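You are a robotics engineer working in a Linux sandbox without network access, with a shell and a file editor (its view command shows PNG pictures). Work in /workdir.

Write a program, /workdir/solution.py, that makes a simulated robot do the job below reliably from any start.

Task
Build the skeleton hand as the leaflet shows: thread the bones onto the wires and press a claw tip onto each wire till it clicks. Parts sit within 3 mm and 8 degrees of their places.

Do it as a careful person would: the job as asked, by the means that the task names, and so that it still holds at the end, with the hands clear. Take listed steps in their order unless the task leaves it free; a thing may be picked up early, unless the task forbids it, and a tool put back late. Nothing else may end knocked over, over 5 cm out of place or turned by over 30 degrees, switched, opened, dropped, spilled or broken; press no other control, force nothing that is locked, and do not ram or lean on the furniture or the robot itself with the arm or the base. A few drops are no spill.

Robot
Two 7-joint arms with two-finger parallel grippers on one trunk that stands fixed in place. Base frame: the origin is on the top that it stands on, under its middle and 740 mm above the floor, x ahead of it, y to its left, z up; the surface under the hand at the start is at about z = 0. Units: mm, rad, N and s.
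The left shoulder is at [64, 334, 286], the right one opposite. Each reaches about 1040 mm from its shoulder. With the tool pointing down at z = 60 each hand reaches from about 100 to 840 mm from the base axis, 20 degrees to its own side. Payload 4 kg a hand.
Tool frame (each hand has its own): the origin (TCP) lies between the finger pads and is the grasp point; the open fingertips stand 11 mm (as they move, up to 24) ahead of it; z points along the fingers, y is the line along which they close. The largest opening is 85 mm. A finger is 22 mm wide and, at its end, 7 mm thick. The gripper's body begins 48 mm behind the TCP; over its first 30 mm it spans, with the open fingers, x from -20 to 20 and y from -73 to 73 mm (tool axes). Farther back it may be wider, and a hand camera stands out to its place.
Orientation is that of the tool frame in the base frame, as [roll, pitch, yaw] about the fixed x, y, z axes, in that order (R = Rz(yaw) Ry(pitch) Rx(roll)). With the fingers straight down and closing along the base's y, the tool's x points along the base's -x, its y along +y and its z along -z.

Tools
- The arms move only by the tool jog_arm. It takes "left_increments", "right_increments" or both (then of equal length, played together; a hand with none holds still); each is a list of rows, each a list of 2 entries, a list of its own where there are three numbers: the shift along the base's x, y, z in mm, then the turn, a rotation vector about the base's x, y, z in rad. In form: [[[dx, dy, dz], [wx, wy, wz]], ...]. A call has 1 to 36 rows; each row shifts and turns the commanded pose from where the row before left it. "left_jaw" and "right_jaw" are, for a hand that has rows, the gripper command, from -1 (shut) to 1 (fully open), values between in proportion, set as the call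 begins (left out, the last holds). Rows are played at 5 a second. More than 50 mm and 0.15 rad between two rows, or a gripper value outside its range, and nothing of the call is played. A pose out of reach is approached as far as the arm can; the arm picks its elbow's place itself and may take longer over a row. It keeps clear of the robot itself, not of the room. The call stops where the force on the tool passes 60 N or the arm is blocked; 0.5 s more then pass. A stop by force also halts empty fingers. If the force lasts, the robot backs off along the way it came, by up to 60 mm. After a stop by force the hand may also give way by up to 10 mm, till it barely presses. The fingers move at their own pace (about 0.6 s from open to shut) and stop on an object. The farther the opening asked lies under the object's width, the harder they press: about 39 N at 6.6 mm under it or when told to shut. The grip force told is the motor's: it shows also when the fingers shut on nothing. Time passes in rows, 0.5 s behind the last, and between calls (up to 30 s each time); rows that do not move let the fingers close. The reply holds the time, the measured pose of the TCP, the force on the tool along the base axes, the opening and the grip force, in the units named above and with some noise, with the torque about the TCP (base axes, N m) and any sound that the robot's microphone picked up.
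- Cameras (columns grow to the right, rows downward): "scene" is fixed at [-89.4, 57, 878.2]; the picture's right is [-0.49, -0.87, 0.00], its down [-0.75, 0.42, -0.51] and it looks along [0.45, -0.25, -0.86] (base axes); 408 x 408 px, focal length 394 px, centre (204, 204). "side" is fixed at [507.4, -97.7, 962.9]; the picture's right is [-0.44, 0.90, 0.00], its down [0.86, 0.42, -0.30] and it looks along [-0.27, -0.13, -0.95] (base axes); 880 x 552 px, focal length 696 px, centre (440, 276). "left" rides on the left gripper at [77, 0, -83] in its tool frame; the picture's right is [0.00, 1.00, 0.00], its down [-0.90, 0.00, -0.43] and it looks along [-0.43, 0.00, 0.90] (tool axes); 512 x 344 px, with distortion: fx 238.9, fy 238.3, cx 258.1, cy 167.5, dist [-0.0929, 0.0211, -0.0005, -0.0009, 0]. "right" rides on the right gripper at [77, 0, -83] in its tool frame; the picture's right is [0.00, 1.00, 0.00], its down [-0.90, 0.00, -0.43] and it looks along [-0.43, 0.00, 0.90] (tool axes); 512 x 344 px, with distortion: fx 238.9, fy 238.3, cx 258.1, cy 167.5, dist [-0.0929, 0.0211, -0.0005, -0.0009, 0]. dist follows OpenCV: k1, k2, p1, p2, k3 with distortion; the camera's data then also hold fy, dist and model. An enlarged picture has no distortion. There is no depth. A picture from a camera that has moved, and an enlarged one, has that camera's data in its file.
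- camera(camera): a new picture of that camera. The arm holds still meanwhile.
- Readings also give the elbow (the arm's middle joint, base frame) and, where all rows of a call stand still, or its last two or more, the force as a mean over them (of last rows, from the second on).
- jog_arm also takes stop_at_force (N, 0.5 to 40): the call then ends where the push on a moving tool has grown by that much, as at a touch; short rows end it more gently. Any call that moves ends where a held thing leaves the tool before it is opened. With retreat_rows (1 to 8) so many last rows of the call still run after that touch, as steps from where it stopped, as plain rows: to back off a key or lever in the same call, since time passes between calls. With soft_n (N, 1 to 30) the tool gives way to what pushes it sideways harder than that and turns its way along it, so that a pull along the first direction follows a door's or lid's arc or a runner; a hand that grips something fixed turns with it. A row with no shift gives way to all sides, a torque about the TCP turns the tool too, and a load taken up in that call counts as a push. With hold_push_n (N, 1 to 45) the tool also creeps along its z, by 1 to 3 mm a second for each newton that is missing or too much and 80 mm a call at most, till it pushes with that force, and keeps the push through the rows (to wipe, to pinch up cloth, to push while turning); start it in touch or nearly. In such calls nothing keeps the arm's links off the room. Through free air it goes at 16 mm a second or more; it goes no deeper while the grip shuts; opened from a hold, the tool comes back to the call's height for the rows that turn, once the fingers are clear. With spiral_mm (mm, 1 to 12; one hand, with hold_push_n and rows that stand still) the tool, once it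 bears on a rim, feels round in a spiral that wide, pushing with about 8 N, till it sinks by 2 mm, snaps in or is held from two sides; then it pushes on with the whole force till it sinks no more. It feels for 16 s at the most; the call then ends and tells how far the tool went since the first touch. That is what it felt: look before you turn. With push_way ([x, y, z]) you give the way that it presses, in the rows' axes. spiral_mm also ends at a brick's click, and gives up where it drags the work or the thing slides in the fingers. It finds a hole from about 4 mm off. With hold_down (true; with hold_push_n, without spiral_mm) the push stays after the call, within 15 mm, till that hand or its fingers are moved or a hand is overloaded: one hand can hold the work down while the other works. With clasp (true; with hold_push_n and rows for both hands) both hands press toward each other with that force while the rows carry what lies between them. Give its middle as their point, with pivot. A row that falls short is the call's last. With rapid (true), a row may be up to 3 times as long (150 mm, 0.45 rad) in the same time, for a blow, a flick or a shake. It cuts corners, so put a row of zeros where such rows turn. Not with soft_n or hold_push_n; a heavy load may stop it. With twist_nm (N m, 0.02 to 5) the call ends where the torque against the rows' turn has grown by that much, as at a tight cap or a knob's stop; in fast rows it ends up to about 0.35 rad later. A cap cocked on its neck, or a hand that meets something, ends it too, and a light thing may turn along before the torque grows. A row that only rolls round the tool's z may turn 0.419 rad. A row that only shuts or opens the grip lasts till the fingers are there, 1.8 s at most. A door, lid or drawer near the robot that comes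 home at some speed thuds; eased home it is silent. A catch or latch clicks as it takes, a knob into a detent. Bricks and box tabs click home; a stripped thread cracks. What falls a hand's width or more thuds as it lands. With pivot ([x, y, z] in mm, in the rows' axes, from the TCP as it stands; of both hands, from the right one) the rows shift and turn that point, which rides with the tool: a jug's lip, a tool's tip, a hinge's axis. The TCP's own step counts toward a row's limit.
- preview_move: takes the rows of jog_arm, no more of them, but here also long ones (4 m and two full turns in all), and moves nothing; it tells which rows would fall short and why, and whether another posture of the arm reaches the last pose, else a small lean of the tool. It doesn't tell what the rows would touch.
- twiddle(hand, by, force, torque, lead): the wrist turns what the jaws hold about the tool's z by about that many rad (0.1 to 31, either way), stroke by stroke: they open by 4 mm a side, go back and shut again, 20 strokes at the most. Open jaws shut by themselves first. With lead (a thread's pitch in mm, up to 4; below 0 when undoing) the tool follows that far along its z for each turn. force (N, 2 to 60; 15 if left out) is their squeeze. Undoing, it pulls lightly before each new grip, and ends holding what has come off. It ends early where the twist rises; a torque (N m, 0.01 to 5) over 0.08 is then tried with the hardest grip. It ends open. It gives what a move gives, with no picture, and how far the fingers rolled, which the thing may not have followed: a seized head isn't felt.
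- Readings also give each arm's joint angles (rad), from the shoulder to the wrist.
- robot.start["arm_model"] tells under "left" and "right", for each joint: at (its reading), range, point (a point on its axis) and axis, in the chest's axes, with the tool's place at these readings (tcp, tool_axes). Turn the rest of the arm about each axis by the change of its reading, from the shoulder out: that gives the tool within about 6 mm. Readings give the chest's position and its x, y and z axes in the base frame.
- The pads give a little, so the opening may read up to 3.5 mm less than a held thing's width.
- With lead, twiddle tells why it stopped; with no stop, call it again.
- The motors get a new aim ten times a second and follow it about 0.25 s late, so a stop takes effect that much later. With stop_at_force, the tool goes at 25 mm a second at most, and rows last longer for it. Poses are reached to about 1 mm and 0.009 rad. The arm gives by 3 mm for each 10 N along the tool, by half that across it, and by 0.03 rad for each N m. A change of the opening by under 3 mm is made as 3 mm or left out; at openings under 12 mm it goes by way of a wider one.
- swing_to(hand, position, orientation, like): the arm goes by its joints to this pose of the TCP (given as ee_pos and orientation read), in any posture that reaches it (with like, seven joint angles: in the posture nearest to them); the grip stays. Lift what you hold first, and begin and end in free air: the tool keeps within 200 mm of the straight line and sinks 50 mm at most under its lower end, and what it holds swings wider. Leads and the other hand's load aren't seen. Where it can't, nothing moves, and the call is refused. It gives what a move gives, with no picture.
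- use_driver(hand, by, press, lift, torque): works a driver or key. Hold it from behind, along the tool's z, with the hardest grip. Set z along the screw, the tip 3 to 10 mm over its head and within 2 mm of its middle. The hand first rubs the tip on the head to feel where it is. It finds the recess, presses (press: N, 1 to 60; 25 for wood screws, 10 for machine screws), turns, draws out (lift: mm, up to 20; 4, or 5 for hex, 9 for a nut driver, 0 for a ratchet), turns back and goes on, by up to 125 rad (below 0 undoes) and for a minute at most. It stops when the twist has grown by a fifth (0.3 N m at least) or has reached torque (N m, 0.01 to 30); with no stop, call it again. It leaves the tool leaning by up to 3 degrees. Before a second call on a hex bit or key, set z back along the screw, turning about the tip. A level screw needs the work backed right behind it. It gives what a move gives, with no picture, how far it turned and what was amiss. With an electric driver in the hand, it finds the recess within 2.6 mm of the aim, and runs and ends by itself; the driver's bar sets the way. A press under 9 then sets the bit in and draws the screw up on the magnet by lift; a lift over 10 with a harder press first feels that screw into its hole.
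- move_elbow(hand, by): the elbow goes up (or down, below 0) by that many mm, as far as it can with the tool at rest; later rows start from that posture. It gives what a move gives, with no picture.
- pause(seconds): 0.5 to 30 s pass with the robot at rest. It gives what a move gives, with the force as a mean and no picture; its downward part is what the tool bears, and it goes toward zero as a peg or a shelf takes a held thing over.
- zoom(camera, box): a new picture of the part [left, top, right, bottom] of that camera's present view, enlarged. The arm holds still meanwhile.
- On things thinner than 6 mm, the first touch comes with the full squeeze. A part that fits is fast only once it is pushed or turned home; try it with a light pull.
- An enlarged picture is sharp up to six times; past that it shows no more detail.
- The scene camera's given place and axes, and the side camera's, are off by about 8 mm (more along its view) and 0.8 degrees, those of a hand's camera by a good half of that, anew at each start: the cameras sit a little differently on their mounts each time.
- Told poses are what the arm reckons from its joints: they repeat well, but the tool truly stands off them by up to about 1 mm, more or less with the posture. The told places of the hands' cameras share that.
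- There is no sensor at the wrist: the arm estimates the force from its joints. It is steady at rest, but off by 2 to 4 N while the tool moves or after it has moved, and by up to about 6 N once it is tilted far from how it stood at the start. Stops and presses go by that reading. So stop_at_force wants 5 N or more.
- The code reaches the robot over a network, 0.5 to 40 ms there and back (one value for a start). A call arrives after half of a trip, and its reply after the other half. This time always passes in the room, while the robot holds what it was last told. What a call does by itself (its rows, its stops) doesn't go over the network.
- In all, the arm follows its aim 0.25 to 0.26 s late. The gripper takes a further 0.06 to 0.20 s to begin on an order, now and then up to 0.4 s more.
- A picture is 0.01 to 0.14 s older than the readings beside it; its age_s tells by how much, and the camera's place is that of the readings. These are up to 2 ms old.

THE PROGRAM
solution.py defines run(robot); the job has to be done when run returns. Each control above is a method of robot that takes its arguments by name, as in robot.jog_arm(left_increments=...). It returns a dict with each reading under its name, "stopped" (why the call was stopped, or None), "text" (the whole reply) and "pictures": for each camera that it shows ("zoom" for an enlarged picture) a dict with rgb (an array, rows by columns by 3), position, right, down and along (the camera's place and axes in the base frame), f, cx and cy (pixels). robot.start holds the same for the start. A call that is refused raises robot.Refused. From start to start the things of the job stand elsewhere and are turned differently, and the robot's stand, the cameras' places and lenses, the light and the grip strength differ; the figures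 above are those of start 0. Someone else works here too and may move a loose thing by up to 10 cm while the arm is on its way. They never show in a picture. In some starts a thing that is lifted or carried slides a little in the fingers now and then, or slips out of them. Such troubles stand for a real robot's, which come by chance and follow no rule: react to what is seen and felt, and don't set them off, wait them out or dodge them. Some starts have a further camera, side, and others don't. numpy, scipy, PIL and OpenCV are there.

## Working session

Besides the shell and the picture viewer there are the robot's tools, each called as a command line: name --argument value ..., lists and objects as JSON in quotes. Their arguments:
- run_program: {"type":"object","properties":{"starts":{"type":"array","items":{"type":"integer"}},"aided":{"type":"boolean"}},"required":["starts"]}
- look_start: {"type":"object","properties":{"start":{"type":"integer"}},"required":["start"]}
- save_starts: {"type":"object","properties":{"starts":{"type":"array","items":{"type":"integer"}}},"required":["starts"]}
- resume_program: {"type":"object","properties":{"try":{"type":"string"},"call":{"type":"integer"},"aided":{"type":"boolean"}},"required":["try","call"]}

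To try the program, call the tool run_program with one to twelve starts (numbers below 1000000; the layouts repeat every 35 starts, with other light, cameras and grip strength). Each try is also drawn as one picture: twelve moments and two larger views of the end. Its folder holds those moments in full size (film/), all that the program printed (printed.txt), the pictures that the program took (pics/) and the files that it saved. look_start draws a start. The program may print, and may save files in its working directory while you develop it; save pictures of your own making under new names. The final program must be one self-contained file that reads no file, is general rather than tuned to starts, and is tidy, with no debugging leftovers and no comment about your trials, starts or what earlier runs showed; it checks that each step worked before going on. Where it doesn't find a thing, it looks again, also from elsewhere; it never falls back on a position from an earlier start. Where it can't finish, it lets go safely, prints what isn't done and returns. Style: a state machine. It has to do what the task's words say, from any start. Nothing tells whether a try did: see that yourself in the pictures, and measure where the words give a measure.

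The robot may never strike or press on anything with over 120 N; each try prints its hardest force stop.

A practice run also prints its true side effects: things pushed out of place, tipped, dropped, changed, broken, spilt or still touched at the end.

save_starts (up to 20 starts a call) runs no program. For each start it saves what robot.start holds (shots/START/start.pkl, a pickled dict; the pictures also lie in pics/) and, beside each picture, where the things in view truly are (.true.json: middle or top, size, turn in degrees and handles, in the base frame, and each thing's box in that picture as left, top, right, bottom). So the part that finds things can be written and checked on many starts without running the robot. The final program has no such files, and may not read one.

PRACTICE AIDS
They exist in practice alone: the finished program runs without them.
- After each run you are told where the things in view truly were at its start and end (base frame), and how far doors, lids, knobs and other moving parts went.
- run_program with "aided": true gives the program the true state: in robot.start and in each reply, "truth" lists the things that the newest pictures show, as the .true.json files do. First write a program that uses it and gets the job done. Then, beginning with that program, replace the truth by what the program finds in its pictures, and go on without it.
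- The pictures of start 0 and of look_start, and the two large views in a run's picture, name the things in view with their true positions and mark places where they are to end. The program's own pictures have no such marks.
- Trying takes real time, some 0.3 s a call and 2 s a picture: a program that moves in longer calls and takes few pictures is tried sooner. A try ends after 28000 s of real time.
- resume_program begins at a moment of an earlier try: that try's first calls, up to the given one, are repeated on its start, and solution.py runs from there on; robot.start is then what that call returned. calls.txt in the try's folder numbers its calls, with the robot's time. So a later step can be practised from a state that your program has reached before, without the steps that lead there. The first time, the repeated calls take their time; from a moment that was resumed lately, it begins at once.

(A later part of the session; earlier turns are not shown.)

```bash
cd /workdir; cat src/a_geometry.py src/b_room.py src/c_driver.py
```

```text
"""Builds the skeleton hand: threads the bones onto the wires and clicks a claw onto each.

Lengths are in mm and angles in rad; places are in the base frame unless said otherwise.
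"""
import collections
import itertools

import cv2
import numpy as np
from scipy import ndimage
from scipy.optimize import least_squares
from scipy.spatial.transform import Rotation

HANDS = ("right", "left")
UP = np.array([0.0, 0.0, 1.0])


# ------------------------------------------------------------------ geometry

def unit(v):
    return v / np.maximum(np.linalg.norm(v, axis=-1, keepdims=True), 1e-9)


def dot(a, b):
    return (a * b).sum(-1)


def wrap(angle):
    return (angle + np.pi) % (2 * np.pi) - np.pi


def heading(azimuth, elevation=0.0):
    azimuth, elevation = np.broadcast_arrays(azimuth, elevation)
    level = np.cos(elevation)
    return np.stack([level * np.cos(azimuth), level * np.sin(azimuth), np.sin(elevation)], -1)


def turn(rotation_vector):
    return Rotation.from_rotvec(rotation_vector).as_matrix()


def turn_between(start, end):
    return Rotation.from_matrix(end @ np.swapaxes(start, -1, -2)).as_rotvec()


def tool_axes(yaw, tilt=0.0):
    """The tool pointing down, closing level across `yaw`, its back leaning toward `yaw` by `tilt`."""
    yaw, tilt = np.broadcast_arrays(yaw, tilt)
    return np.stack([-heading(yaw, -tilt), heading(yaw + np.pi / 2), -heading(yaw, np.pi / 2 - tilt)], -1)


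def circle(count):
    return np.arange(count) * 2 * np.pi / count


def segment_distance(points, a, b):
    share = np.clip(dot(points - a, b - a) / dot(b - a, b - a), 0, 1)
    return np.linalg.norm(points - a - share[..., None] * (b - a), axis=-1)


def lattice(*axes):
    return np.stack(np.meshgrid(*axes, indexing="ij"), -1).reshape(-1, len(axes))


def disc(radius):
    size = 2 * int(np.ceil(radius)) + 1
    return cv2.getStructuringElement(cv2.MORPH_ELLIPSE, (size, size))


# ------------------------------------------------------------------ the robot's body

CAMERA_PLACE = np.array([77.0, 0.0, -83.0])
PAD_HALF_WIDTH = 11.0
PAD_LENGTH = 37.5
LINK_RADIUS = 50.0
PARKED = np.array([0.8, 0.0, 0.0, 0.6, 0.0, 0.6, 0.0])
TRUNK = [((0, 0, 0), (0, 0, 60), 55), ((55, 0, 95), (-90, 0, 95), 32),
         ((10, 0, 100), (-160, 0, 850), 28), ((-130, -60, 900), (-130, 60, 900), 85)]
HAND_BALLS = np.array([(0, 0, 0, 30), (0, 32, -65, 38), (0, -32, -65, 38), (-20, 0, -105, 42), (83, 0, -102, 24),
                       (50, 18, -160, 34), (50, -18, -160, 34), (0, 0, -160, 46), (0, 0, -230, 48),
                       (0, 0, -310, 55)], float)


def fingertip(opening):
    """How far the fingertips stand ahead of the TCP."""
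    return np.sqrt(57.5 ** 2 - (opening / 2 - 5.4) ** 2) - 33.0


def finger_boxes(opening):
    """The two fingers as boxes (least corner, greatest corner) in the tool frame."""
    tip, half = fingertip(opening), opening / 2
    boxes = []
    for width, thickness, back, front in ((PAD_HALF_WIDTH, 7.5, 8, 0), (PAD_HALF_WIDTH, 14, PAD_LENGTH, 8),
                                          (13.5, 25, 46, 30), (19.5, 33, 66, 44)):
        boxes.append(((-width, half, tip - back), (width, half + thickness, tip - front)))
        boxes.append(((-width, -half - thickness, tip - back), (width, -half, tip - front)))
    return np.array(boxes)


BODY_BOXES = np.array([((-20, -68, -95), (20, 68, -48)), ((-56, -17, -122), (-30, 17, -87)),
                       ((38, -16, -121), (102, 16, -83)), ((0, -46, -175), (80, 46, -145))], float)


def box_skin(low, high, step):
    points = lattice(*[np.linspace(a, b, int(np.ceil((b - a) / step)) + 1) for a, b in zip(low, high)])
    return points[(np.isclose(points, low) | np.isclose(points, high)).any(1)]


def finger_skin(opening):
    boxes = finger_boxes(opening)
    return np.vstack([box_skin(*box, 5.5) for box in boxes[:4]] + [box_skin(*box, 10) for box in boxes[4:]])


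BODY_SKIN = np.vstack([box_skin(*box, 17) for box in BODY_BOXES]
                      + [(38 if z > -130 else 46) * heading(circle(14)) + z * UP for z in range(-80, -260, -22)])


class Arm:
    """The kinematics of one arm."""

    def __init__(self, name, start):
        model = start["arm_model"][name]
        axes, chest = np.array(start["chest axes"]).T, np.array(start["chest position"])
        self.name = name
        self.rest = np.array(model["at"])
        self.low, self.high = np.array(model["range"]).T
        self.points = np.array(model["point"]) @ axes.T + chest
        self.axes = unit(np.array(model["axis"]) @ axes.T)
        self.tcp = axes @ model["tcp"] + chest
        self.tool = Rotation.from_matrix(axes @ np.array(model["tool_axes"]).T).as_matrix()
        tcp, tool, points, axes = (x[0] for x in self.forward(np.zeros(7)))
        self.upright_tool = tool
        self.signs = np.sign(axes[:, 1] + axes[:, 2])
        self.shoulder = np.r_[points[0, :2], points[1, 2]]
        self.upper, self.fore = points[3, 2] - points[1, 2], points[5, 2] - points[3, 2]
        self.hand_length, self.offset = tcp[2] - points[5, 2], points[5, 1] - points[0, 1]

    def forward(self, q):
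        """TCP, tool axes, joint places and joint axes for each row of joint angles."""
        q = np.atleast_2d(q)
        rotation, shift = np.tile(np.eye(3), (len(q), 1, 1)), np.zeros((len(q), 3))
        points, axes = np.empty((2, len(q), 7, 3))
        for j in range(7):
            points[:, j], axes[:, j] = rotation @ self.points[j] + shift, rotation @ self.axes[j]
            rotation = rotation @ turn((q[:, j, None] - self.rest[j]) * self.axes[j])
            shift = points[:, j] - rotation @ self.points[j]
        return rotation @ self.tcp + shift, rotation @ self.tool, points, axes

    def inverse(self, tcp, tool):
        """Elbow-up joint angles for each pose, and how far they stay from limits and singular postures."""
        x, y, z = (tcp - self.hand_length * tool[:, :, 2] - self.shoulder).T
        out = np.sqrt(np.maximum(x * x + y * y - self.offset ** 2, 1))
        q1 = np.arctan2(y, x) - np.arctan2(self.offset, out)
        cosine = (out * out + z * z - self.upper ** 2 - self.fore ** 2) / (2 * self.upper * self.fore)
        q4 = np.arccos(np.clip(cosine, -1, 1))
        q2 = np.arctan2(out, z) - np.arctan2(self.fore * np.sin(q4), self.upper + self.fore * np.cos(q4))
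        forearm = turn(q1[:, None] * UP) @ turn((q2 + q4)[:, None] * [0, 1, 0])
        wrist = np.swapaxes(forearm, 1, 2) @ tool @ self.upright_tool.T
        q5 = np.arctan2(wrist[:, 1, 2], wrist[:, 0, 2])
        q6 = np.arccos(np.clip(wrist[:, 2, 2], -1, 1))
        q7 = np.arctan2(wrist[:, 2, 1], -wrist[:, 2, 0])
        slack = np.min([2.3 - abs(q1), 2.0 - abs(q2), 2 * (2.48 - q4), q4 - 0.4, 2.7 - abs(q5), q6 - 0.2, 1.98 - q6,
                        2.92 - abs(q7), (out - 120) / 200], axis=0)
        return np.c_[q1, q2, 0 * q1, q4, q5, q6, q7] * self.signs, slack

    def follow(self, q, tcp, tool):
        """The joint angles nearest to q that reach the pose, or None."""
        for _ in range(15):
            place, axes, points, joints = (x[0] for x in self.forward(q))
            error = np.r_[(tcp - place) / 300, turn_between(axes, tool)]
            if np.linalg.norm(error) < 0.002:
                return q
            jacobian = np.c_[np.cross(joints, place - points) / 300, joints].T
            step = jacobian.T @ np.linalg.solve(jacobian @ jacobian.T + 1e-3 * np.eye(6), error)
            q = np.clip(q + step * min(1, 0.3 / abs(step).max()), self.low + 0.02, self.high - 0.02)
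        return None

    def capsules(self, q):
        """The arm as (end, end, radius)."""
        tcp, tool, points, _ = (x[0] for x in self.forward(q))
        camera = tcp + tool @ (60, 0, -130)
        return [(self.shoulder * (1, 1, 0), self.shoulder, LINK_RADIUS), (self.shoulder, points[3], LINK_RADIUS + 5),
                (points[3], points[5], LINK_RADIUS), (points[5], tcp - 110 * tool[:, 2], LINK_RADIUS),
                (tcp - 60 * tool[:, 2], tcp - 20 * tool[:, 2], 65), (camera, camera + 1, 55)]


# ------------------------------------------------------------------ room to move

CELL = 2.0
MAP_CORNER = np.array([-500.0, -900.0])
MAP_SHAPE = (652, 900)
MAP_X, MAP_Y = np.meshgrid(*[MAP_CORNER[i] + CELL * (np.arange(MAP_SHAPE[i]) + 0.5) for i in (0, 1)], indexing="ij")


def cells(points, cell=CELL):
    index = ((points[..., :2] - MAP_CORNER) / cell).astype(int)
    return tuple(np.clip(index[..., i], 0, int(MAP_SHAPE[i] * CELL / cell) - 1) for i in (0, 1))


def raise_disc(heights, centre, radius, top):
    low, high = cells(np.asarray(centre)[:2] - radius), cells(np.asarray(centre)[:2] + radius)
    window = slice(low[0], high[0] + 1), slice(low[1], high[1] + 1)
    inside = np.hypot(MAP_X[window] - centre[0], MAP_Y[window] - centre[1]) <= radius
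    heights[window] = np.where(inside, np.maximum(heights[window], top), heights[window])


class Room:
    """What one arm has to keep clear of: a height map, the walls ahead and to the right, and the rest of the robot."""

    def __init__(self, arm, heights, walls, capsules):
        self.arm, self.heights, self.walls = arm, heights, walls
        self.capsules = [(np.array(a, float), np.array(b, float), r) for a, b, r in capsules + TRUNK]
        self.layers = {}

    def layer(self, reach):
        """The height map widened by `reach`, with its cell size."""
        if reach not in self.layers:
            pool = 4 if reach > 30 else 1
            heights = self.heights.reshape(MAP_SHAPE[0] // pool, pool, -1, pool).max((1, 3))
            self.layers[reach] = cv2.dilate(heights, disc(reach / CELL / pool)), CELL * pool
        return self.layers[reach]

    def above(self, points, reach):
        heights, cell = self.layer(reach)
        return (points[..., 2] - heights[cells(points, cell)]).min(-1)

    def gaps(self, q, opening, spare=0, load=None):
        """At each posture: the hand's gap over the map (widened by `spare`) and the least other gap."""
        tcp, tool, joints, _ = self.arm.forward(q)

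        def placed(points):
            return tcp[:, None] + points @ np.swapaxes(tool, 1, 2)

        fingers = finger_skin(opening) if load is None else np.vstack([finger_skin(opening), load])
        hand = np.minimum(self.above(placed(fingers), 2 + spare) - 1, self.above(placed(BODY_SKIN), 8 + spare) - 5)
        elbow, wrist = joints[:, 3, None], joints[:, 5, None]
        forearm = elbow + np.linspace(0, 1, 6)[:, None] * (wrist - elbow)
        balls = np.concatenate([placed(HAND_BALLS[:, :3]), forearm], 1)
        radii = np.r_[HAND_BALLS[:, 3], np.full(6, LINK_RADIUS)]
        own = segment_distance(balls[:, :len(HAND_BALLS) - 1], self.arm.shoulder, elbow) - HAND_BALLS[:-1, 3]
        others = [self.above(balls[:, -8:], 64) - 65, own.min(1) - LINK_RADIUS - 12,
                  (self.walls[0] - balls[..., 0] - radii).min(1) - 15, (balls[..., 1] - self.walls[1] - radii).min(1) - 15]
        others += [(segment_distance(balls, a, b) - radii).min(1) - radius - 12 for a, b, radius in self.capsules]
        return hand, np.min(others, axis=0)

    def ease(self, tcp, tool, opening, rise=0.0, spare=0):
        """How well each pose can be taken, coming straight down from `rise` above it; below zero if it can't."""
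        tcp, tool = np.reshape(tcp, (-1, 3)), np.reshape(tool, (-1, 3, 3))
        tcp, tool = tcp + 0 * tool[:, 0], tool + 0 * tcp[:, None]
        (low, slack), (high, high_slack) = self.arm.inverse(tcp, tool), self.arm.inverse(tcp + rise * UP, tool)
        slack = np.min([slack, high_slack, 1.5 - abs(high - low).max(1)], axis=0)
        for q in (low, high) if rise else (low,):
            open_ = np.flatnonzero(slack > 0)
            for chunk in (open_[i:i + 400] for i in range(0, len(open_), 400)):
                slack[chunk[np.minimum(*self.gaps(q[chunk], opening, spare)) < 0]] = -1
        return slack


# ------------------------------------------------------------------ moving the arms

ROW_SHIFT, ROW_TURN, MOST_ROWS = 47.0, 0.142, 36
TRAVEL_SPARE = 24
STILL = [[0.0, 0.0, 0.0], [0.0, 0.0, 0.0]]


class Trouble(Exception):
    """A step went otherwise than planned."""


class Driver:
    """Moves the arms and keeps their latest readings."""

    def __init__(self, robot):
        self.robot, self.state = robot, robot.start
        self.arms = {hand: Arm(hand, robot.start) for hand in HANDS}
        self.heard = ""

    def pose(self, hand):
        return (np.array(self.state[hand + "_ee_pos"], float),
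                Rotation.from_euler("xyz", self.state[hand + "_orientation"]).as_matrix())

    def joints(self, hand):
        return np.array(self.state[hand + "_joint angles"], float)

    def opening(self, hand):
        return float(self.state[hand + "_gripper_width"])

    def push(self, hand):
        return float(self.state[hand + "_wrist_force"][2])

    def is_at(self, hand, tcp, tool, within=6.0):
        place, axes = self.pose(hand)
        return np.linalg.norm(place - tcp) < within and np.linalg.norm(turn_between(axes, tool)) < within / 120

    def note(self, reply):
        """Takes over the readings of a move; tells whether it ended at a touch that was asked for."""
        self.state = reply
        self.heard += " ".join(line for line in reply["text"].splitlines() if line.startswith("heard"))
        stop = reply["stopped"]
        if stop and "as was asked" not in stop:
            raise Trouble(stop)
        return bool(stop)

    def play(self, hand, rows, opening=None, **options):
        if opening is not None:
            options[hand + "_jaw"] = float(np.clip(opening / 42.5 - 1, -1, 1))
        for part in np.array_split(np.array(rows, float), -(-len(rows) // MOST_ROWS)):
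            if self.note(self.robot.jog_arm(**{hand + "_increments": part.tolist()}, **options)):
                return True
        return False

    def jaws(self, hand, opening):
        self.play(hand, [STILL], opening)
        return self.opening(hand)

    def line(self, hand, tcp, tool=None, step=ROW_SHIFT, **options):
        """Goes straight to a pose; tells whether a touch ended the move."""
        place, axes = self.pose(hand)
        shift, twist = tcp - place, np.zeros(3) if tool is None else turn_between(axes, tool)
        count = int(max(np.linalg.norm(shift) / step, np.linalg.norm(twist) / ROW_TURN)) + 1
        return self.play(hand, [[shift / count, twist / count]] * count, **options)

    def lift(self, hand, by, **options):
        return self.line(hand, self.pose(hand)[0] + by * UP, **options)

    def settle(self, hand, tcp, tool):
        """Trims the pose until its reading agrees closely."""
        for _ in range(3):
            if self.is_at(hand, tcp, tool, 0.6):
                break
            self.line(hand, tcp, tool)

    def swing(self, hand, q):
        tcp, tool = (x[0] for x in self.arms[hand].forward(q)[:2])
        try:
            self.note(self.robot.swing_to(hand=hand, position=tcp.tolist(), like=q.tolist(),
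                                          orientation=Rotation.from_matrix(tool).as_euler("xyz").tolist()))
        except self.robot.Refused:
            pass

    @staticmethod
    def climb(arm, q, height, level):
        """Postures that lead from q straight up to a height, with the tool set upright on the way if `level`."""
        tcp, tool = (x[0] for x in arm.forward(q)[:2])
        rise = max(0.0, height - tcp[2])
        twist = turn_between(tool, tool_axes(np.arctan2(-tool[0, 1], tool[1, 1]))) * level
        postures = [q]
        for share in np.linspace(0, 1, 2 + int(rise / 60 + np.linalg.norm(twist) / 0.3))[1:]:
            postures.append(arm.follow(postures[-1], tcp + share * rise * UP, turn(share * twist) @ tool))
            if postures[-1] is None:
                return None
        return postures

    @staticmethod
    def dense(postures):
        steps = [np.linspace(a, b, 2 + int(abs(b - a).max() / 0.025))[1:] for a, b in zip(postures, postures[1:])]
        return np.vstack([postures[:1]] + steps)

    def route(self, room, goal, opening, load):
        """The legs up, over and down to a posture that keep clear of the room, or None."""
        arm, start = room.arm, self.joints(room.arm.name)

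        def is_clear(leg, spare):
            hand, others = room.gaps(leg, opening, spare, load)
            return hand.min() >= (0.6 * spare if spare else min(hand[0] - 1, 0)) and others.min() >= least

        def way_up(q, height):
            for level in (0, 1):
                postures = self.climb(arm, q, height, level)
                if postures and is_clear(self.dense(postures), 0) and is_clear(postures[-1], TRAVEL_SPARE):
                    return self.dense(postures)
            return None

        least = min(0, room.gaps(np.array([start, goal]), opening)[1].min()) - 8
        ends = []
        for height in (0, 170, 230, 280, 340, 400):
            up, down = way_up(start, height), way_up(goal, height)
            if up is not None and down is not None:
                ends.append((up, down))
                over = self.dense([up[-1], down[-1]])
                if is_clear(over, TRAVEL_SPARE):
                    return up, over, down[::-1]
        for up, down in ends:
            for azimuth in (0.4, -0.4, 0.9, -0.9, 0.0):
                home = np.array([azimuth, 0.05, 0, 1.65, 0, 1.4]) * arm.signs[:6]
                over = self.dense([up[-1], np.r_[home, up[-1, 6]], np.r_[home, down[-1, 6]], down[-1]])
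                if is_clear(over, TRAVEL_SPARE):
                    return up, over, down[::-1]
        return None

    def leg_rows(self, hand, leg):
        tcp, tool = self.arms[hand].forward(leg)[:2]
        effort = np.maximum(np.linalg.norm(np.diff(tcp, axis=0), axis=1) / ROW_SHIFT,
                            np.linalg.norm(turn_between(tool[:-1], tool[1:]), axis=1) / ROW_TURN)
        spent = np.r_[0, np.cumsum(effort)]
        if spent[-1] < 0.02:
            return []
        marks = np.linspace(0, spent[-1], 2 + int(spent[-1]))
        tcp, tool = self.arms[hand].forward(np.array([np.interp(marks, spent, joint) for joint in leg.T]).T)[:2]
        return list(np.stack([np.diff(tcp, axis=0), turn_between(tool[:-1], tool[1:])], 1)) + [STILL]

    def go(self, room, goal, opening=None, load=None):
        """Brings the arm to a posture by a clear route."""
        hand = room.arm.name
        tcp, tool, joints, _ = (x[0] for x in room.arm.forward(goal))
        for attempt in range(3):
            legs = self.route(room, goal, max(opening or 0, self.opening(hand)), load)
            if legs is None:
                raise Trouble("there is no clear way for the arm")
            up, over, down = (self.leg_rows(hand, leg) for leg in legs)
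            if attempt == 0:
                self.play(hand, (up + over + down)[:-1] or [STILL], opening)
            else:
                self.play(hand, up or [STILL])
                self.swing(hand, legs[1][-1])
                if self.is_at(hand, *(x[0] for x in room.arm.forward(legs[1][-1])[:2]), 12):
                    self.play(hand, down or [STILL])
            elbow = room.arm.forward(self.joints(hand))[2][0, 3]
            if self.is_at(hand, tcp, tool, 10) and (attempt or np.linalg.norm(elbow - joints[3]) < 130):
                return
        raise Trouble("the arm does not get there")

    def travel(self, room, tcp, tool, opening=None, load=None):
        self.go(room, room.arm.inverse(tcp[None], tool[None])[0][0], opening, load)
```

```bash
cd /workdir; cat src/d_pictures.py src/e_shapes.py
```

```text
# ------------------------------------------------------------------ pictures

CAMERA_AXES = unit(np.array([[0, 1, 0], [-0.903, 0, -0.43], [-0.43, 0, 0.903]])).T
CORNERS = lattice([0, 1], [0, 1], [0, 1])


def tints(rgb):
    """Brightness, redness and yellowness of pixels, all as logarithms."""
    red, green, blue = np.log(np.moveaxis(rgb, -1, 0) + np.float32(2))
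    return np.stack([(red + 2 * green + blue) / 4, red - green, green - blue], -1)


def ramp(value, zero, one):
    return np.clip((value - zero) / (one - zero), 0, 1)


def ivory(tint):
    light, red, yellow = np.moveaxis(tint, -1, 0)
    return ramp(yellow - red, 0.03, 0.07) * ramp(red, 0.2, 0.14) * ramp(yellow, 0.38, 0.3) * ramp(light, -1.9, -1.4)


def paint(image, pixels, value):
    """Fills the convex hull of some pixel places."""
    hull = cv2.convexHull(np.clip(pixels.reshape(-1, 2) * 8, -1e6, 1e6).round().astype(np.int32))
    cv2.fillConvexPoly(image, hull, value, shift=3)


class Eye:
    """A hand's camera: how it truly sits on its mount, and the tint that it gives to the bench top."""

    def __init__(self, picture):
        self.size = np.array(picture["rgb"].shape[1::-1])
        self.focal, self.centre = picture["f"], np.array([picture["cx"], picture["cy"]])
        self.distortion = picture["dist"][:2]
        self.mount, self.bench = np.zeros(6), np.zeros(3, np.float32)

    def box(self, tcp, tool, point, width):
        """The part of the picture to enlarge so that it shows `width` round a point."""
        local = (point - tcp - tool @ CAMERA_PLACE) @ tool @ CAMERA_AXES
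        slope = local[:2] / local[2]
        stretch = 1 + self.distortion @ (slope @ slope) ** np.array([1, 2])
        half = self.size / 2 * np.clip(width / local[2] * self.focal / self.size[1], 1 / 6, 0.7)
        middle = np.clip(self.centre + self.focal * stretch * slope, half, self.size - half)
        return np.r_[middle - half, middle + half].round().tolist()


class View:
    """An enlarged picture, with the pose of the hand that took it."""

    def __init__(self, eye, picture, tcp, tool, opening):
        self.eye, self.tcp, self.tool, self.opening = eye, tcp, tool, opening
        self.rgb = np.ascontiguousarray(picture["rgb"])
        self.soft = cv2.GaussianBlur(self.rgb, (0, 0), 0.9)
        self.size = np.array(self.rgb.shape[1::-1])
        self.focal, self.centre = float(picture["f"]), np.array([picture["cx"], picture["cy"]]) - 0.5
        self.told_origin = np.array(picture["position"], float)
        self.told_axes = Rotation.from_matrix(np.array([picture[k] for k in ("right", "down", "along")]).T).as_matrix()
        self.align()

    def align(self):
        self.origin = self.told_origin + self.told_axes @ self.eye.mount[:3]
        self.axes = self.told_axes @ turn(self.eye.mount[3:] / 500)
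        self.free = np.ones(self.size[::-1], np.uint8)
        boxes = np.vstack([finger_boxes(self.opening), BODY_BOXES[:1]])[:, CORNERS, [0, 1, 2]]
        links = [np.vstack([boxes[6 + i], boxes[8][boxes[8][:, 1] * side > 0]]) for i, side in enumerate((1, -1))]
        for corners in list(boxes) + links:
            paint(self.free, self.project(self.tcp + corners @ self.tool.T), 0)

    def project(self, points):
        origin, axes, centre = (x.astype(points.dtype) for x in (self.origin, self.axes, self.centre))
        local = (points - origin) @ axes
        return centre + local[..., :2] * (self.focal / np.maximum(local[..., 2:], 5))

    def scale(self, point):
        """Pixels to the mm at a point."""
        return self.focal / max((point - self.origin) @ self.axes[:, 2], 5)

    def index(self, pixels):
        column, row = np.moveaxis(np.clip(pixels + 0.5, 0, self.size - 1).astype(int), -1, 0)
        return row, column

    def shows(self, pixels):
        return ((pixels > 1) & (pixels < self.size - 2)).all(-1) & (self.free[self.index(pixels)] > 0)

    def hidden(self, body, others):
        """A mask of what the bodies other than this one take up."""
        mask = np.zeros(self.size[::-1], np.uint8)
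        for other in others:
            if other is not body:
                other.paint(self, mask, (IVORY, DARK) if isinstance(other, Part) else (IVORY,))
        return mask

    def colours(self, points, hidden):
        """The smoothed tints at some points, relative to the bench top; NaN where a point isn't in sight."""
        pixels = self.project(points)
        seen = self.shows(pixels) & (hidden[self.index(pixels)] == 0)
        colours = np.full(points.shape, np.nan, np.float32)
        colours[seen] = tints(self.soft[self.index(pixels[seen])]) - self.eye.bench
        return colours

    def tints(self, pixels):
        """The tints, relative to the bench top, on a two-dimensional array of pixel places."""
        rgb = cv2.remap(self.rgb, pixels.astype(np.float32), None, cv2.INTER_LINEAR, borderMode=cv2.BORDER_REPLICATE)
        return tints(rgb) - self.eye.bench


def crossing(origins, rays):
    """For pairs of rays: by how many mrad they miss each other, where they pass, and how far out that is."""
    normal = np.cross(rays[0], rays[1])
    sine = np.maximum(np.linalg.norm(normal, axis=-1), 1e-6)
    base = origins[1] - origins[0]
    reach = np.array([dot(np.cross(base, ray), normal) for ray in rays[::-1]]) / sine ** 2
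    miss = 2000 * dot(base, normal) / sine / np.maximum(abs(reach).sum(0), 1)
    return miss, origins[0] + rays[0] * reach[0, :, None], np.where(sine > 0.08, reach.min(0), 0)


def calibrate(eye, groups):
    """Finds a camera's mount and tint from groups of views, one group to a pose; gives the points that they share."""
    views = [view for group in groups for view in group]
    colours = np.vstack([tints(view.rgb[::6, ::6][view.free[::6, ::6] > 0]) for view in views])
    bench = np.median(colours, axis=0)
    for _ in range(5):
        bench = np.median(colours[(abs(colours - bench) < (0.7, 0.05, 0.05)).all(1)], axis=0)
    eye.bench = bench.astype(np.float32)

    sift, marks = cv2.SIFT_create(contrastThreshold=0.02), []
    for group in groups:
        found = []
        for view in group:
            grey = cv2.cvtColor(view.rgb, cv2.COLOR_RGB2GRAY)
            spots, looks = sift.detectAndCompute(cv2.convertScaleAbs(grey, alpha=120 / np.exp(bench[0])), view.free)
            if spots:
                slopes = (np.array([spot.pt for spot in spots]) - 0.25 - view.centre) / view.focal
                found.append(np.c_[unit(np.c_[slopes, np.ones(len(spots))]),
                                   np.tile(np.r_[view.told_origin, view.told_axes.ravel()], (len(spots), 1)), looks])
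        marks += [np.vstack(found)] if found else []

    def cross(mount, pairs):
        axes = pairs[..., 6:15].reshape(2, -1, 3, 3)
        rays = pairs[..., :3] @ turn(mount[3:] / 500).T
        return crossing(pairs[..., 3:6] + axes @ mount[:3], np.einsum("pnij,pnj->pni", axes, rays))

    pairs, weights = [], []
    for first, second in itertools.combinations(marks, 2):
        matches = cv2.BFMatcher().knnMatch(first[:, 15:].astype(np.float32), second[:, 15:].astype(np.float32), k=2)
        both = np.array([(m[0].queryIdx, m[0].trainIdx) for m in matches
                         if len(m) == 2 and m[0].distance < 0.75 * m[1].distance], int).reshape(-1, 2)
        pair = np.array([first[both[:, 0], :15], second[both[:, 1], :15]])
        miss, points, reach = cross(np.zeros(6), pair)
        good = (abs(miss) < 35) & (reach > 80) & (reach < 900) & (points[:, 2] > -25) & (points[:, 2] < 280)
        pairs.append(pair[:, good])
        weights += [min(1, 40 / max(good.sum(), 1)) ** 0.5] * good.sum()
    pairs, mount = np.concatenate(pairs, 1), np.zeros(6)
    for tolerance in np.repeat([10, 3.3, 1.6], 3):
        trust = 0.3 * np.array(weights) / np.hypot(1, cross(mount, pairs)[0] / tolerance)
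        mount = least_squares(lambda m: np.r_[trust * cross(m, pairs)[0], m / 4], mount).x
    eye.mount = mount
    for view in views:
        view.align()
    miss, points, _ = cross(mount, pairs)
    return points[abs(miss) < 3.3]


# ------------------------------------------------------------------ shapes, and fitting them to pictures

IVORY, DARK, STEEL = 0, 1, 2


class Shape:
    """A rigid body: rows of (point, tangent, both faces' normals, look) for its edges, and its convex pieces."""

    def __init__(self, edges=None, pieces=()):
        self.edges = np.zeros((0, 13)) if edges is None else edges
        self.pieces = list(pieces)

    def __add__(self, other):
        return Shape(np.vstack([self.edges, other.edges]), self.pieces + other.pieces)

    def shifted(self, shift):
        return Shape(self.edges + np.r_[shift, np.zeros(10)], [(points + shift, look) for points, look in self.pieces])


def turned(profile, look, sides=36, step=2.5, ends=(True, True)):
    """A solid of revolution about z from its (height, radius) corners."""
    corners = np.array(profile, float)
    outward, around = heading(circle(sides)), heading(circle(sides) + np.pi / 2)
    before, after = heading(circle(sides) - np.pi / sides), heading(circle(sides) + np.pi / sides)
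    slopes = [(-1.0, 0.0)] + [unit(np.array([-dr, dz])) for dz, dr in np.diff(corners, axis=0)] + [(1.0, 0.0)]
    rings = [z * UP + radius * outward for z, radius in corners]
    rows = []
    for i, ring in enumerate(rings):
        if (i > 0 or ends[0]) and (i < len(rings) - 1 or ends[1]):
            rows.append(np.c_[ring, around, *[up * UP + out * outward for up, out in slopes[i:i + 2]]])
    for low, high, (up, out) in zip(rings, rings[1:], slopes[1:]):
        count = int(np.linalg.norm(high[0] - low[0]) / step) + 1
        rows += [np.c_[low + (k + 0.5) / count * (high - low), unit(high - low), up * UP + out * before, up * UP + out * after]
                 for k in range(count)]
    edges = np.vstack(rows)
    return Shape(np.c_[edges, np.full(len(edges), look)], [(np.vstack(pair), look) for pair in zip(rings, rings[1:])])


def slab(half, look):
    """A box on z = 0, from half its length, half its width and its height."""
    rows = []
    for out in heading(circle(4)).round():
        along = np.cross(UP, out)
        reach = abs(along) @ half - 8
        for offset, up in itertools.product(np.linspace(-reach, reach, int(reach / 3)), (1, -1)):
            rows.append(np.r_[(out + UP * (up > 0)) * half + offset * along, along, out, up * UP, look])
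    return Shape(np.array(rows), [((CORNERS * (2, 2, 1) - (1, 1, 0)) * half, look)])


def rod(start, end, radius):
    """An ivory piece of which only the rough bulk is known."""
    ball = radius * heading(*lattice(circle(8), [-1.2, -0.4, 0.4, 1.2]).T)
    return Shape(pieces=[(np.vstack([ball + start, ball + end]), IVORY)])


class Kind:
    """A kind of part. Its own z runs along its bore, from the middle of its widest stretch."""

    def __init__(self, name, count, profile, point=()):
        self.name, self.count, self.profile = name, count, np.array(profile + point, float)
        self.foot, self.head = -self.profile[0, 0], self.profile[-1, 0]
        self.length, self.radius = self.foot + self.head, self.profile[:, 1].max()
        self.ivory_head = profile[-1][0]
        self.shape = turned(profile, IVORY, ends=(True, not point))
        if point:
            self.shape += turned(profile[-1:] + point, DARK, ends=(False, True))

    def radius_at(self, z):
        return np.interp(z, *self.profile.T, left=0, right=0)


def bone_profile(length):
    end = [(length / 2 - depth, radius) for depth, radius in ((9, 7.4), (5, 10.5), (2, 10.5), (0, 8.7))]
    return tuple([(-z, radius) for z, radius in end[::-1]] + end)


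LONG = Kind("long bone", 5, bone_profile(42))
SHORT = Kind("short bone", 4, bone_profile(27))
CLAW = Kind("claw tip", 5, ((-10.2, 8.3), (-8.7, 9.5), (0, 9.5), (6.8, 6), (11.8, 4.7)), ((18.8, 3.5), (25.8, 1.1)))
KINDS = (LONG, SHORT, CLAW)
CLAW_DROOP = 0.28

FINGERS = ("thumb", "index finger", "middle finger", "ring finger", "little finger")
WIRE_PLACES = np.array([-72.0, -34.0, 0.0, 34.0, 67.0])
KNUCKLE_TOPS = np.array([57.0, 88.0, 94.0, 89.0, 76.0])
LEAFLET_STACKS = ((LONG, CLAW),) + 4 * ((LONG, SHORT, CLAW),)
WIRE_TIPS = KNUCKLE_TOPS + [sum(kind.length for kind in stack[:-1]) + 10.5 for stack in LEAFLET_STACKS]
KNUCKLE = ((-14, 6.5), (-11, 9.0), (-8, 10.3), (-4, 10.9), (-1.5, 10.4), (0, 9.3))
PALM_BASE = np.array([95.0, 50.0, 16.0])


def palm_shape(stacks):
    """The palm, its x along the row of wires, with the parts that each wire bears."""
    shape = slab(PALM_BASE, DARK) + rod((-18, 0, 24), (18, 0, 24), 14)
    for x, top, tip, stack in zip(WIRE_PLACES, KNUCKLE_TOPS, WIRE_TIPS, stacks):
        shape += turned(KNUCKLE, IVORY, ends=(False, True)).shifted((x, 0, top)) + rod((0.35 * x, 0, 38), (x, 0, top - 12), 8)
        for kind in stack:
            shape += kind.shape.shifted((x, 0, top + kind.foot))
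            top += kind.length
        if top < tip:
            shape += turned(((top + 1, 2), (tip - 1.5, 2)), STEEL, 16, 4, (False, False)).shifted((x, 0, 0))
    return shape


class Body:
    """A shape at a place."""

    def __init__(self, shape, place, axes):
        self.shape, self.place, self.axes = shape, np.array(place, float), np.array(axes, float)

    def world(self, points):
        return self.place + points @ self.axes.T

    def paint(self, view, image, looks, value=1):
        for points, look in self.shape.pieces:
            if look in looks:
                paint(image, view.project(self.world(points)), value)
        return image

    def outline(self, view, hidden):
        """The points of the outline that a view shows: places, pixels, outward directions and looks."""
        edges = self.shape.edges
        rays = edges[:, :3] - (view.origin - self.place) @ self.axes
        edges = edges[dot(edges[:, 6:9], rays) * dot(edges[:, 9:12], rays) < 0]
        points = self.world(edges[:, :3])
        pixels = view.project(points)
        along, out = (view.project(points + step @ self.axes.T) - pixels
                      for step in (edges[:, 3:6], edges[:, 6:9] + edges[:, 9:12]))
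        normals = unit(along[:, ::-1] * (1, -1))
        normals *= np.sign(dot(normals, out))[:, None]
        covered = self.paint(view, hidden.copy(), (IVORY,))
        beyond = view.index(pixels + normals * max(2.0, 0.7 * view.scale(self.place)))
        keep = view.shows(pixels) & (covered[beyond] == 0) & (hidden[view.index(pixels)] == 0)
        return points[keep], pixels[keep], normals[keep], edges[keep, 12]

    def edge_offsets(self, view, hidden, reach):
        """Looks for the outline within `reach` of where it is expected: points, how they move, offsets, trust."""
        points, pixels, normals, looks = self.outline(view, hidden)
        if len(points) < 6:
            return np.zeros((0, 8))
        scale = view.focal / ((points - view.origin) @ view.axes[:, 2])
        pitch = np.clip(0.25 * scale, 0.7, 2.0)
        count = int(np.clip(np.median(reach * scale / pitch), 2, 30))
        across, side = pitch[:, None] * normals, pitch[:, None] * normals[:, ::-1] * (1, -1)
        lines = pixels[:, None] + np.arange(-count - 4.5, count + 5)[:, None] * across[:, None]
        tint = np.mean([view.tints(lines + shift * side[:, None]) for shift in (-2, -1, 0, 1, 2)], axis=0)
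        sums = np.cumsum(tint, axis=1)
        middle = np.arange(4, 2 * count + 5)
        inside, outside = ((sums[:, middle + 4 * k] - sums[:, middle + 4 * k - 4]) / 4 for k in (0, 1))
        jump = (tint[:, middle] - tint[:, middle + 1]) + 0.5 * (tint[:, middle - 1] - tint[:, middle + 2])
        sharp = np.linalg.norm(jump * (1, 0.7, 0.7), axis=-1)
        sharp /= sharp + 0.15
        change = ivory(inside) - ivory(outside)
        darker = ramp(outside[..., 0] - inside[..., 0], -0.1, 0.15) * (1 - ivory(inside))
        score = sharp * np.choose(looks.astype(int)[:, None], [ramp(change, -0.25, 1) + 0.15 * ivory(inside), darker, 0.5])
        score *= np.exp(-0.5 * ((middle - count - 4) / (count + 1)) ** 2)
        best = score.argmax(1)
        rows = np.arange(len(best))
        left, peak, right = (sharp[rows, np.clip(best + k, 0, 2 * count)] for k in (-1, 0, 1))
        fine = np.clip((right - left) / np.maximum(2 * (2 * peak - left - right), 1e-3), -0.5, 0.5)
        sideways = unit(np.cross(points - view.origin, (normals[:, ::-1] * (1, -1)) @ view.axes[:, :2].T))
        sideways *= np.sign(dot(sideways, normals @ view.axes[:, :2].T))[:, None]
        trust = score[rows, best] / (0.3 ** 2 + (0.6 / scale) ** 2) * min(1, 60 / len(points)) ** 0.5
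        return np.c_[sideways, np.cross(points - self.place, sideways), (best + fine - count) * pitch / scale, trust]

    def fit(self, views, play, reaches=(5, 3, 2, 1.2, 1), others=(), frame=np.eye(3)):
        """Moves the body onto what the views show. `play` bounds its shifts along and turns about the frame's axes."""
        views = [(view, view.hidden(self, others)) for view in views]
        both = np.kron(np.eye(2), frame)
        stiffness = both @ np.diag(1 / np.maximum(play, 1e-4) ** 2) @ both.T
        moved = np.zeros(6)
        for reach in reaches:
            rows = np.vstack([self.edge_offsets(view, hidden, reach) for view, hidden in views] + [np.zeros((0, 8))])
            slopes, offsets, step = rows[:, :6], rows[:, 6], np.zeros(6)
            for width in (reach, reach / 2, reach / 3, reach / 3):
                weighted = slopes.T * 0.2 * rows[:, 7] / (1 + ((offsets - slopes @ step) / width) ** 2)
                step = np.linalg.solve(weighted @ slopes + stiffness, weighted @ offsets - stiffness @ moved)
            moved += step
            self.place, self.axes = self.place + step[:3], turn(step[3:]) @ self.axes
        return self

    def likeness(self, view, others=()):
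        """From 0 to 1: how well the ivory in a view agrees with the body's; None if too little of it is in sight."""
        mask = np.zeros(view.size[::-1], np.uint8)
        self.paint(view, self.paint(view, mask, (DARK,), 2), (IVORY,), 1)
        left, top, width, height = cv2.boundingRect(mask)
        margin = int(3 * view.scale(self.place)) + 2
        window = slice(max(top - margin, 0), top + height + margin), slice(max(left - margin, 0), left + width + margin)
        free = (view.free[window] > 0) & (view.hidden(self, others)[window] == 0)
        inside, near = (mask[window] == 1), cv2.dilate(mask[window], disc(margin)) > 0
        if (inside & free).sum() < max(30, 0.5 * inside.sum()):
            return None
        tint = tints(view.soft[window]) - view.eye.bench
        seen, dark = ivory(tint), (mask[window] == 2) & free
        score = seen[inside & free].sum() / ((inside & free).sum() + seen[near & free & (mask[window] == 0)].sum())
        if isinstance(self, Part) and dark.sum() > 8:
            darker = np.median(tint[inside & free, 0]) - tint[dark, 0]
            score *= 0.6 + 0.4 * min(1, ramp(darker, 0.15, 0.45).mean() / 0.85)
        return float(score)
```

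```bash
cd /workdir; cat src/f_scene.py
```

```text
# ------------------------------------------------------------------ finding things on the bench

LEAFLET_LEAN, LEAFLET_WIDTH, LEAFLET_DEPTH, LEAFLET_HEIGHT = 0.577, 420.0, 200.0, 268.0
BOARD_TOP, PEG_TOP = 12.0, 20.0
BOARD_PEGS = lattice([-72.0, -24.0, 24.0, 72.0], [-24.0, 24.0])
VOXEL = 4.0
LIKELY = 0.62


class Part(Body):
    """A loose bone or claw tip."""

    def __init__(self, kind, place, axis):
        side = unit(np.cross(axis, (0.6, 0.1, 0.79)))
        super().__init__(kind.shape, place, np.c_[side, np.cross(axis, side), axis])
        self.kind, self.failures = kind, 0

    @property
    def axis(self):
        """The way from its foot to its head; a bone's head is its upper end."""
        return self.axes[:, 2] if self.kind is CLAW or self.axes[2, 2] >= 0 else -self.axes[:, 2]

    @property
    def stands(self):
        return self.axis[2] > 0.985

    def carried(self, tcp, tool):
        """Where it is, if its present place is reckoned from a tool with this pose."""
        return Part(self.kind, tcp + tool @ self.place, tool @ self.axes[:, 2])

    def seen_from(self, tcp, tool):
        """The same part reckoned from a tool, a bone with its head toward the wrist."""
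        axis = self.axes[:, 2] @ tool
        return Part(self.kind, (self.place - tcp) @ tool, axis if self.kind is CLAW or axis[2] < 0 else -axis)

    def skin(self):
        return self.world(self.shape.edges[:, :3])

    def bottom(self):
        return self.skin()[:, 2].min()

    def depth(self, points):
        """About how deep points lie inside it."""
        along = (points - self.place) @ self.axes[:, 2]
        out = np.linalg.norm(points - self.place - along[..., None] * self.axes[:, 2], axis=-1)
        return np.min([np.interp(along, *self.kind.profile.T) - out, along + self.kind.foot, self.kind.head - along], axis=0)


class Palm(Body):
    """The palm, with the parts that are on its wires."""

    def __init__(self, place, yaw, stacks):
        super().__init__(palm_shape(stacks), place, turn(yaw * UP))
        self.stacks = stacks

    @property
    def yaw(self):
        return np.arctan2(self.axes[1, 0], self.axes[0, 0])

    def seat(self, wire):
        """Where the next part comes to rest on a wire."""
        top = KNUCKLE_TOPS[wire] + sum(kind.length for kind in self.stacks[wire])
        return self.world(np.array([WIRE_PLACES[wire], 0, top]))

    def tip(self, wire):
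        return self.world(np.array([WIRE_PLACES[wire], 0, WIRE_TIPS[wire]]))

    def bearing(self, wire, kind):
        """The palm as it is with one more part on a wire."""
        return Palm(self.place, self.yaw, [stack + (kind,) * (i == wire) for i, stack in enumerate(self.stacks)])


def agreement(body, views, others=()):
    scores = [score for score in (body.likeness(view, others) for view in views) if score is not None]
    return float(np.percentile(scores, 60)) if scores else 0.0


def fills(part, palm, view):
    """The share of the place of a part on the palm that a view shows filled with ivory."""
    place = part.paint(view, np.zeros(view.size[::-1], np.uint8), (IVORY,))
    place = (place > 0) & (view.free > 0) & (cv2.dilate(view.hidden(part, [palm]), disc(2)) == 0)
    return float(ivory(tints(view.soft[place]) - view.eye.bench).mean()) if place.sum() > 60 else 0.0


def best_views(views, place, count):
    seeing = [view for view in views if view.shows(view.project(place + 9 * (2 * CORNERS - 1))).mean() > 0.8]
    return sorted(seeing, key=lambda view: -view.scale(place))[:count]


def mosaic(groups, points, bodies=()):
    """The median tint that the poses see at each point, looking past some bodies."""
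    layers = np.full((len(groups),) + points.shape, np.nan, np.float16)
    for layer, group in zip(layers, groups):
        for view in group:
            colours = view.colours(points, cv2.dilate(view.hidden(None, bodies), disc(2)))
            np.copyto(layer, colours, where=np.isfinite(colours))
    middle = np.isfinite(layers).sum(0, keepdims=True) // 2
    median = np.take_along_axis(np.sort(layers, axis=0), np.minimum(middle, len(groups) - 1), 0)[0]
    return np.nan_to_num(median.astype(np.float32), posinf=0, neginf=0)


def find_walls(groups):
    """The x of the wall ahead and the y of the one to the right: where the grey bench gives way to their olive."""
    xs, ys = np.arange(60.0, 900, 5), np.arange(-900.0, -200, 5)
    light, red, yellow = np.moveaxis(mosaic(groups, lattice(xs, ys, [0.0])).reshape(len(xs), len(ys), 3), -1, 0)
    wall = ((yellow - red > 0.035) & (light < -0.2)).astype(float) - ((yellow - red < 0.025) & (light < 0.2) & (light != 0))
    right = ys[np.argmax(np.cumsum(wall[xs < 450].mean(0)))]
    ahead = xs[np.argmin(np.cumsum(wall[:, (ys > right) & (ys < right + 130)].mean(1)))]
    return max(ahead, 560), right


def find_leaflets(cloud):
    """The heights of the leaflets, from the points found on their leaning faces."""
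    heights = np.zeros(MAP_SHAPE, np.float32)
    cloud = cloud[(cloud[:, 2] > 25) & (cloud[:, 0] > 330)]
    for _ in range(4):
        if len(cloud) < 20:
            break
        foot, y = cloud[:, 0] - LEAFLET_LEAN * cloud[:, 2], cloud[:, 1]
        trials = lattice(np.linspace(0, len(cloud) - 1, 60), np.arange(-0.5, 0.5, 0.02))
        seed, skew = trials[:, 0].astype(int), trials[:, 1:]
        on = (abs(foot - foot[seed, None] - skew * (y - y[seed, None])) < 3.5) & (abs(y - y[seed, None]) < LEAFLET_WIDTH)
        best = on.sum(1).argmax()
        spread = np.sort(y[on[best]])
        runs = np.split(spread, np.flatnonzero(np.diff(spread) > 75) + 1)
        low, high = max(runs, key=len)[[0, -1]]
        on = on[best] & (y >= low) & (y <= high)
        if on.sum() < 20 or np.ptp(cloud[on, 2]) < 50:
            break
        skew, front = np.polyfit(y[on], foot[on], 1)
        low, high = low - 30, max(high + 30, low + LEAFLET_WIDTH)
        behind = MAP_X - front - skew * MAP_Y
        along = MAP_Y + skew * behind
        tent = (behind > -1) & (behind < LEAFLET_DEPTH) & (along > low - abs(skew) * 100) & (along < high + abs(skew) * 100)
        heights = np.maximum(heights, tent * np.minimum((behind + 2) / LEAFLET_LEAN, LEAFLET_HEIGHT)).astype(np.float32)
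        cloud = cloud[(y < low) | (y > high)]
    return heights


class Votes:
    """For each small cube above the bench: the share of the views in which it looks like ivory, or black."""

    def __init__(self, views, walls, leaflets):
        self.corner = np.array([20.0, walls[1] + 22, 2.0])
        axes = [np.arange(low, high, VOXEL) for low, high in zip(self.corner, (walls[0] - 22, 600, 96))]
        points = lattice(*axes).astype(np.float32)
        free = np.flatnonzero(leaflets[cells(points)] < np.maximum(points[:, 2] - 4, 8))
        total, black, count = np.zeros((3, len(points)), np.float32)
        for view in views:
            pixels = view.project(points[free])
            seen = view.shows(pixels)
            tint, index, seen = tints(view.soft) - view.eye.bench, view.index(pixels[seen]), free[seen]
            total[seen] += ivory(tint)[index]
            black[seen] += ramp(tint[..., 0], -0.45, -0.9)[index]
            count[seen] += 1
        self.share, self.black = ((x / np.maximum(count, 2.5)).reshape([len(axis) for axis in axes]) for x in (total, black))
        self.points = points.reshape(self.share.shape + (3,))

    def at(self, points, black=False):
        index = np.moveaxis((points - self.corner) / VOXEL, -1, 0)
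        return ndimage.map_coordinates(self.black if black else self.share, index, order=1, mode="nearest")


def find_palm(votes, views, stacks):
    core = np.array([(x * share, 0, 38 + share * (top - 45)) for x, top in zip(WIRE_PLACES, KNUCKLE_TOPS) for share in (0.8, 1, 1)])
    beside = np.vstack([core + (0, 20, 0), core - (0, 20, 0), core[[2, -1]] * (1.3, 1, 1)])
    level = votes.share[:, :, int(84 / VOXEL)]
    spots = votes.points[:, :, 0].reshape(-1, 3)[np.argsort(-level, axis=None)[:min(600, (level > 0.45).sum())]] * (1, 1, 0)
    if not len(spots):
        return None
    scores = np.array([votes.at(spots[:, None] + core @ turn(yaw * UP).T).mean(1)
                       - votes.at(spots[:, None] + beside @ turn(yaw * UP).T).mean(1) for yaw in circle(120)])
    yaw, spot = np.unravel_index(scores.argmax(), scores.shape)
    views = best_views(views, spots[spot] + 70 * UP, 10)
    palms = [Palm(spots[spot] + shift * heading(circle(120)[yaw]), circle(120)[yaw] + flip, stacks)
             .fit(views, np.array([9, 9, 1, 0, 0, 0.1]), (8, 5, 3, 2, 1.5))
             for flip, shift in ((0, 0), (np.pi, 0), (np.pi, 34), (np.pi, -34), (0, 34), (0, -34))]
    palm = max(palms, key=lambda palm: agreement(palm, views))
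    return palm if agreement(palm, views) > LIKELY else None


def guesses(votes, seed):
    """For each kind, standing and lying: the pose near a seed that suits the votes best."""
    grid = lattice(*[np.arange(-15, 16, 3.0)] * 2, np.arange(-27, 31, 3.0))
    for kind in KINDS:
        depth = Part(kind, np.zeros(3), UP).depth(grid)
        core, shell = grid[(depth > 0.5) & (grid[:, 2] < kind.ivory_head)][::5], grid[(depth < -2.5) & (depth > -6)][::13]
        droop, rest = (-CLAW_DROOP, 9.1) if kind is CLAW else (0, kind.radius)
        for axes, height in (([UP], kind.foot), (heading(circle(24)[:24 if kind is CLAW else 12], droop), rest)):
            places = seed * (1, 1, 0) + lattice(*[np.arange(-12, 13, 4.0)] * 2, height + np.array([0, 5, BOARD_TOP]))
            trials = [Part(kind, np.zeros(3), axis) for axis in axes]
            scores = np.array([votes.at(places[:, None] + part.world(core)).mean(1)
                               - votes.at(places[:, None] + part.world(shell)).mean(1) for part in trials])
            if kind is CLAW:
                scores += 0.4 * np.array([votes.at(places + 17 * axis, black=True) for axis in axes])
            axis, place = np.unravel_index(scores.argmax(), scores.shape)
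            if scores.max() > 0.15:
                yield Part(kind, places[place], axes[axis])


def find_parts(votes, views, palm, wanted):
    """The loose parts, at most `wanted[kind]` of each kind."""
    if palm:
        local = (votes.points - palm.place) @ palm.axes
        votes.share[(abs(local[..., 0]) < 90) & (abs(local[..., 1]) < 18)] = 0
    strength, parts = ndimage.uniform_filter(votes.share, 3)[:, :, :12], []
    for _ in range(40):
        if strength.max() < 0.45:
            break
        index = np.unravel_index(strength.argmax(), strength.shape)
        seed, near = votes.points[index], tuple(slice(max(i - 12, 0), i + 13) for i in index[:2])
        others = [body for body in parts + [palm] if body and np.linalg.norm(body.place - seed) < 200]
        seeing = best_views(views, seed, 10)
        trials = [part.fit(seeing, np.array([5, 5, 4, 0.2, 0.2, 0.2]), (4, 3, 2, 1.5), others) for part in guesses(votes, seed)]
        for part in trials:
            part.score = agreement(part, seeing, others)
        part = max(trials, key=lambda part: part.score, default=None)
        strength[near][np.linalg.norm((votes.points[near][:, :, :12] - seed)[..., :2], axis=-1) < 9] = 0
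        if part and part.score > LIKELY and all(other.depth(part.place) < -4 for other in parts):
            parts.append(part)
            strength[near][part.depth(votes.points[near])[:, :, :12].max(2) > -4] = 0
            votes.share[near][part.depth(votes.points[near]) > -2] = 0
    parts.sort(key=lambda part: -part.score)
    return [part for kind in KINDS for part in [part for part in parts if part.kind is kind][:wanted[kind]]]


def find_clutter(groups, bodies, leaflets):
    """The heights of the peg boards, and of all else that lies about, taken to be about as high as it is wide."""
    rows = slice(*cells(np.array([[0.0, 0.0], [760.0, 0.0]]))[0])
    points = np.stack([MAP_X[rows], MAP_Y[rows], np.full(MAP_X[rows].shape, BOARD_TOP)], -1).astype(np.float32)
    light, red, yellow = np.moveaxis(mosaic(groups, points, bodies), -1, 0)
    light = light - cv2.medianBlur(np.clip(128 + 100 * light, 0, 255).astype(np.uint8), 151) / 100 + 1.28
    boards, clutter = np.zeros((2,) + MAP_SHAPE, np.float32)
    wood = (abs(red - 0.24) < 0.08) & (abs(yellow - red) < 0.06)
    wood = cv2.morphologyEx(wood.astype(np.uint8), cv2.MORPH_OPEN, disc(1))
    for contour in cv2.findContours(wood, cv2.RETR_EXTERNAL, cv2.CHAIN_APPROX_NONE)[0]:
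        corners = cv2.boxPoints(cv2.minAreaRect(contour))
        ends = points[0, 0, :2] + CELL * corners[:, ::-1]
        short, long = sorted([ends[1] - ends[0], ends[2] - ends[1]], key=np.linalg.norm)
        if abs(np.linalg.norm(long) - 188) < 14 and abs(np.linalg.norm(short) - 90) < 12:
            paint(boards[rows], corners + unit(corners - corners.mean(0)), BOARD_TOP)
            for peg in ends.mean(0) + BOARD_PEGS @ unit(np.array([long, short])):
                raise_disc(boards, peg, 3, PEG_TOP)
    odd = (np.hypot(red, yellow) > 0.09) | (light < -0.62) | (light > 0.3)
    odd &= cv2.dilate((boards + leaflets)[rows], disc(3)) == 0
    for body in bodies:
        odd &= cv2.dilate(heights_of(body)[rows], disc(2)) == 0
    odd = ndimage.binary_fill_holes(cv2.morphologyEx(odd.astype(np.uint8), cv2.MORPH_OPEN, disc(1)))
    labels, count = ndimage.label(odd)
    widths = 2 * CELL * np.array(ndimage.maximum(ndimage.distance_transform_edt(odd), labels, range(count + 1)))
    clutter[rows] = cv2.dilate((np.clip(1.1 * widths, 10, 70)[labels] * odd).astype(np.float32), disc(1))
    return boards, clutter


def heights_of(body, heights=None):
    """Enters a part or the palm into a height map."""
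    heights = np.zeros(MAP_SHAPE, np.float32) if heights is None else heights
    if isinstance(body, Part):
        skin = body.skin()
        np.maximum.at(heights, cells(skin), skin[:, 2])
        if body.stands:
            raise_disc(heights, body.place, body.kind.radius - 1, skin[:, 2].max() if body.kind is not CLAW else body.place[2])
        return heights
    local = np.stack([MAP_X - body.place[0], MAP_Y - body.place[1]], -1) @ body.axes[:2, :2]
    for half, top in ((PALM_BASE[:2] + 1, PALM_BASE[2]), ((72, 11), 76), ((32, 19), 55)):
        np.maximum(heights, top * (abs(local) < half).all(-1), out=heights, casting="unsafe")
    for wire, stack in enumerate(body.stacks):
        seat = body.seat(wire)
        raise_disc(heights, seat, 11, seat[2] - 20 * (CLAW in stack))
        raise_disc(heights, seat, 5 if CLAW in stack else 2.5, max(seat[2], body.tip(wire)[2]))
    return heights
```

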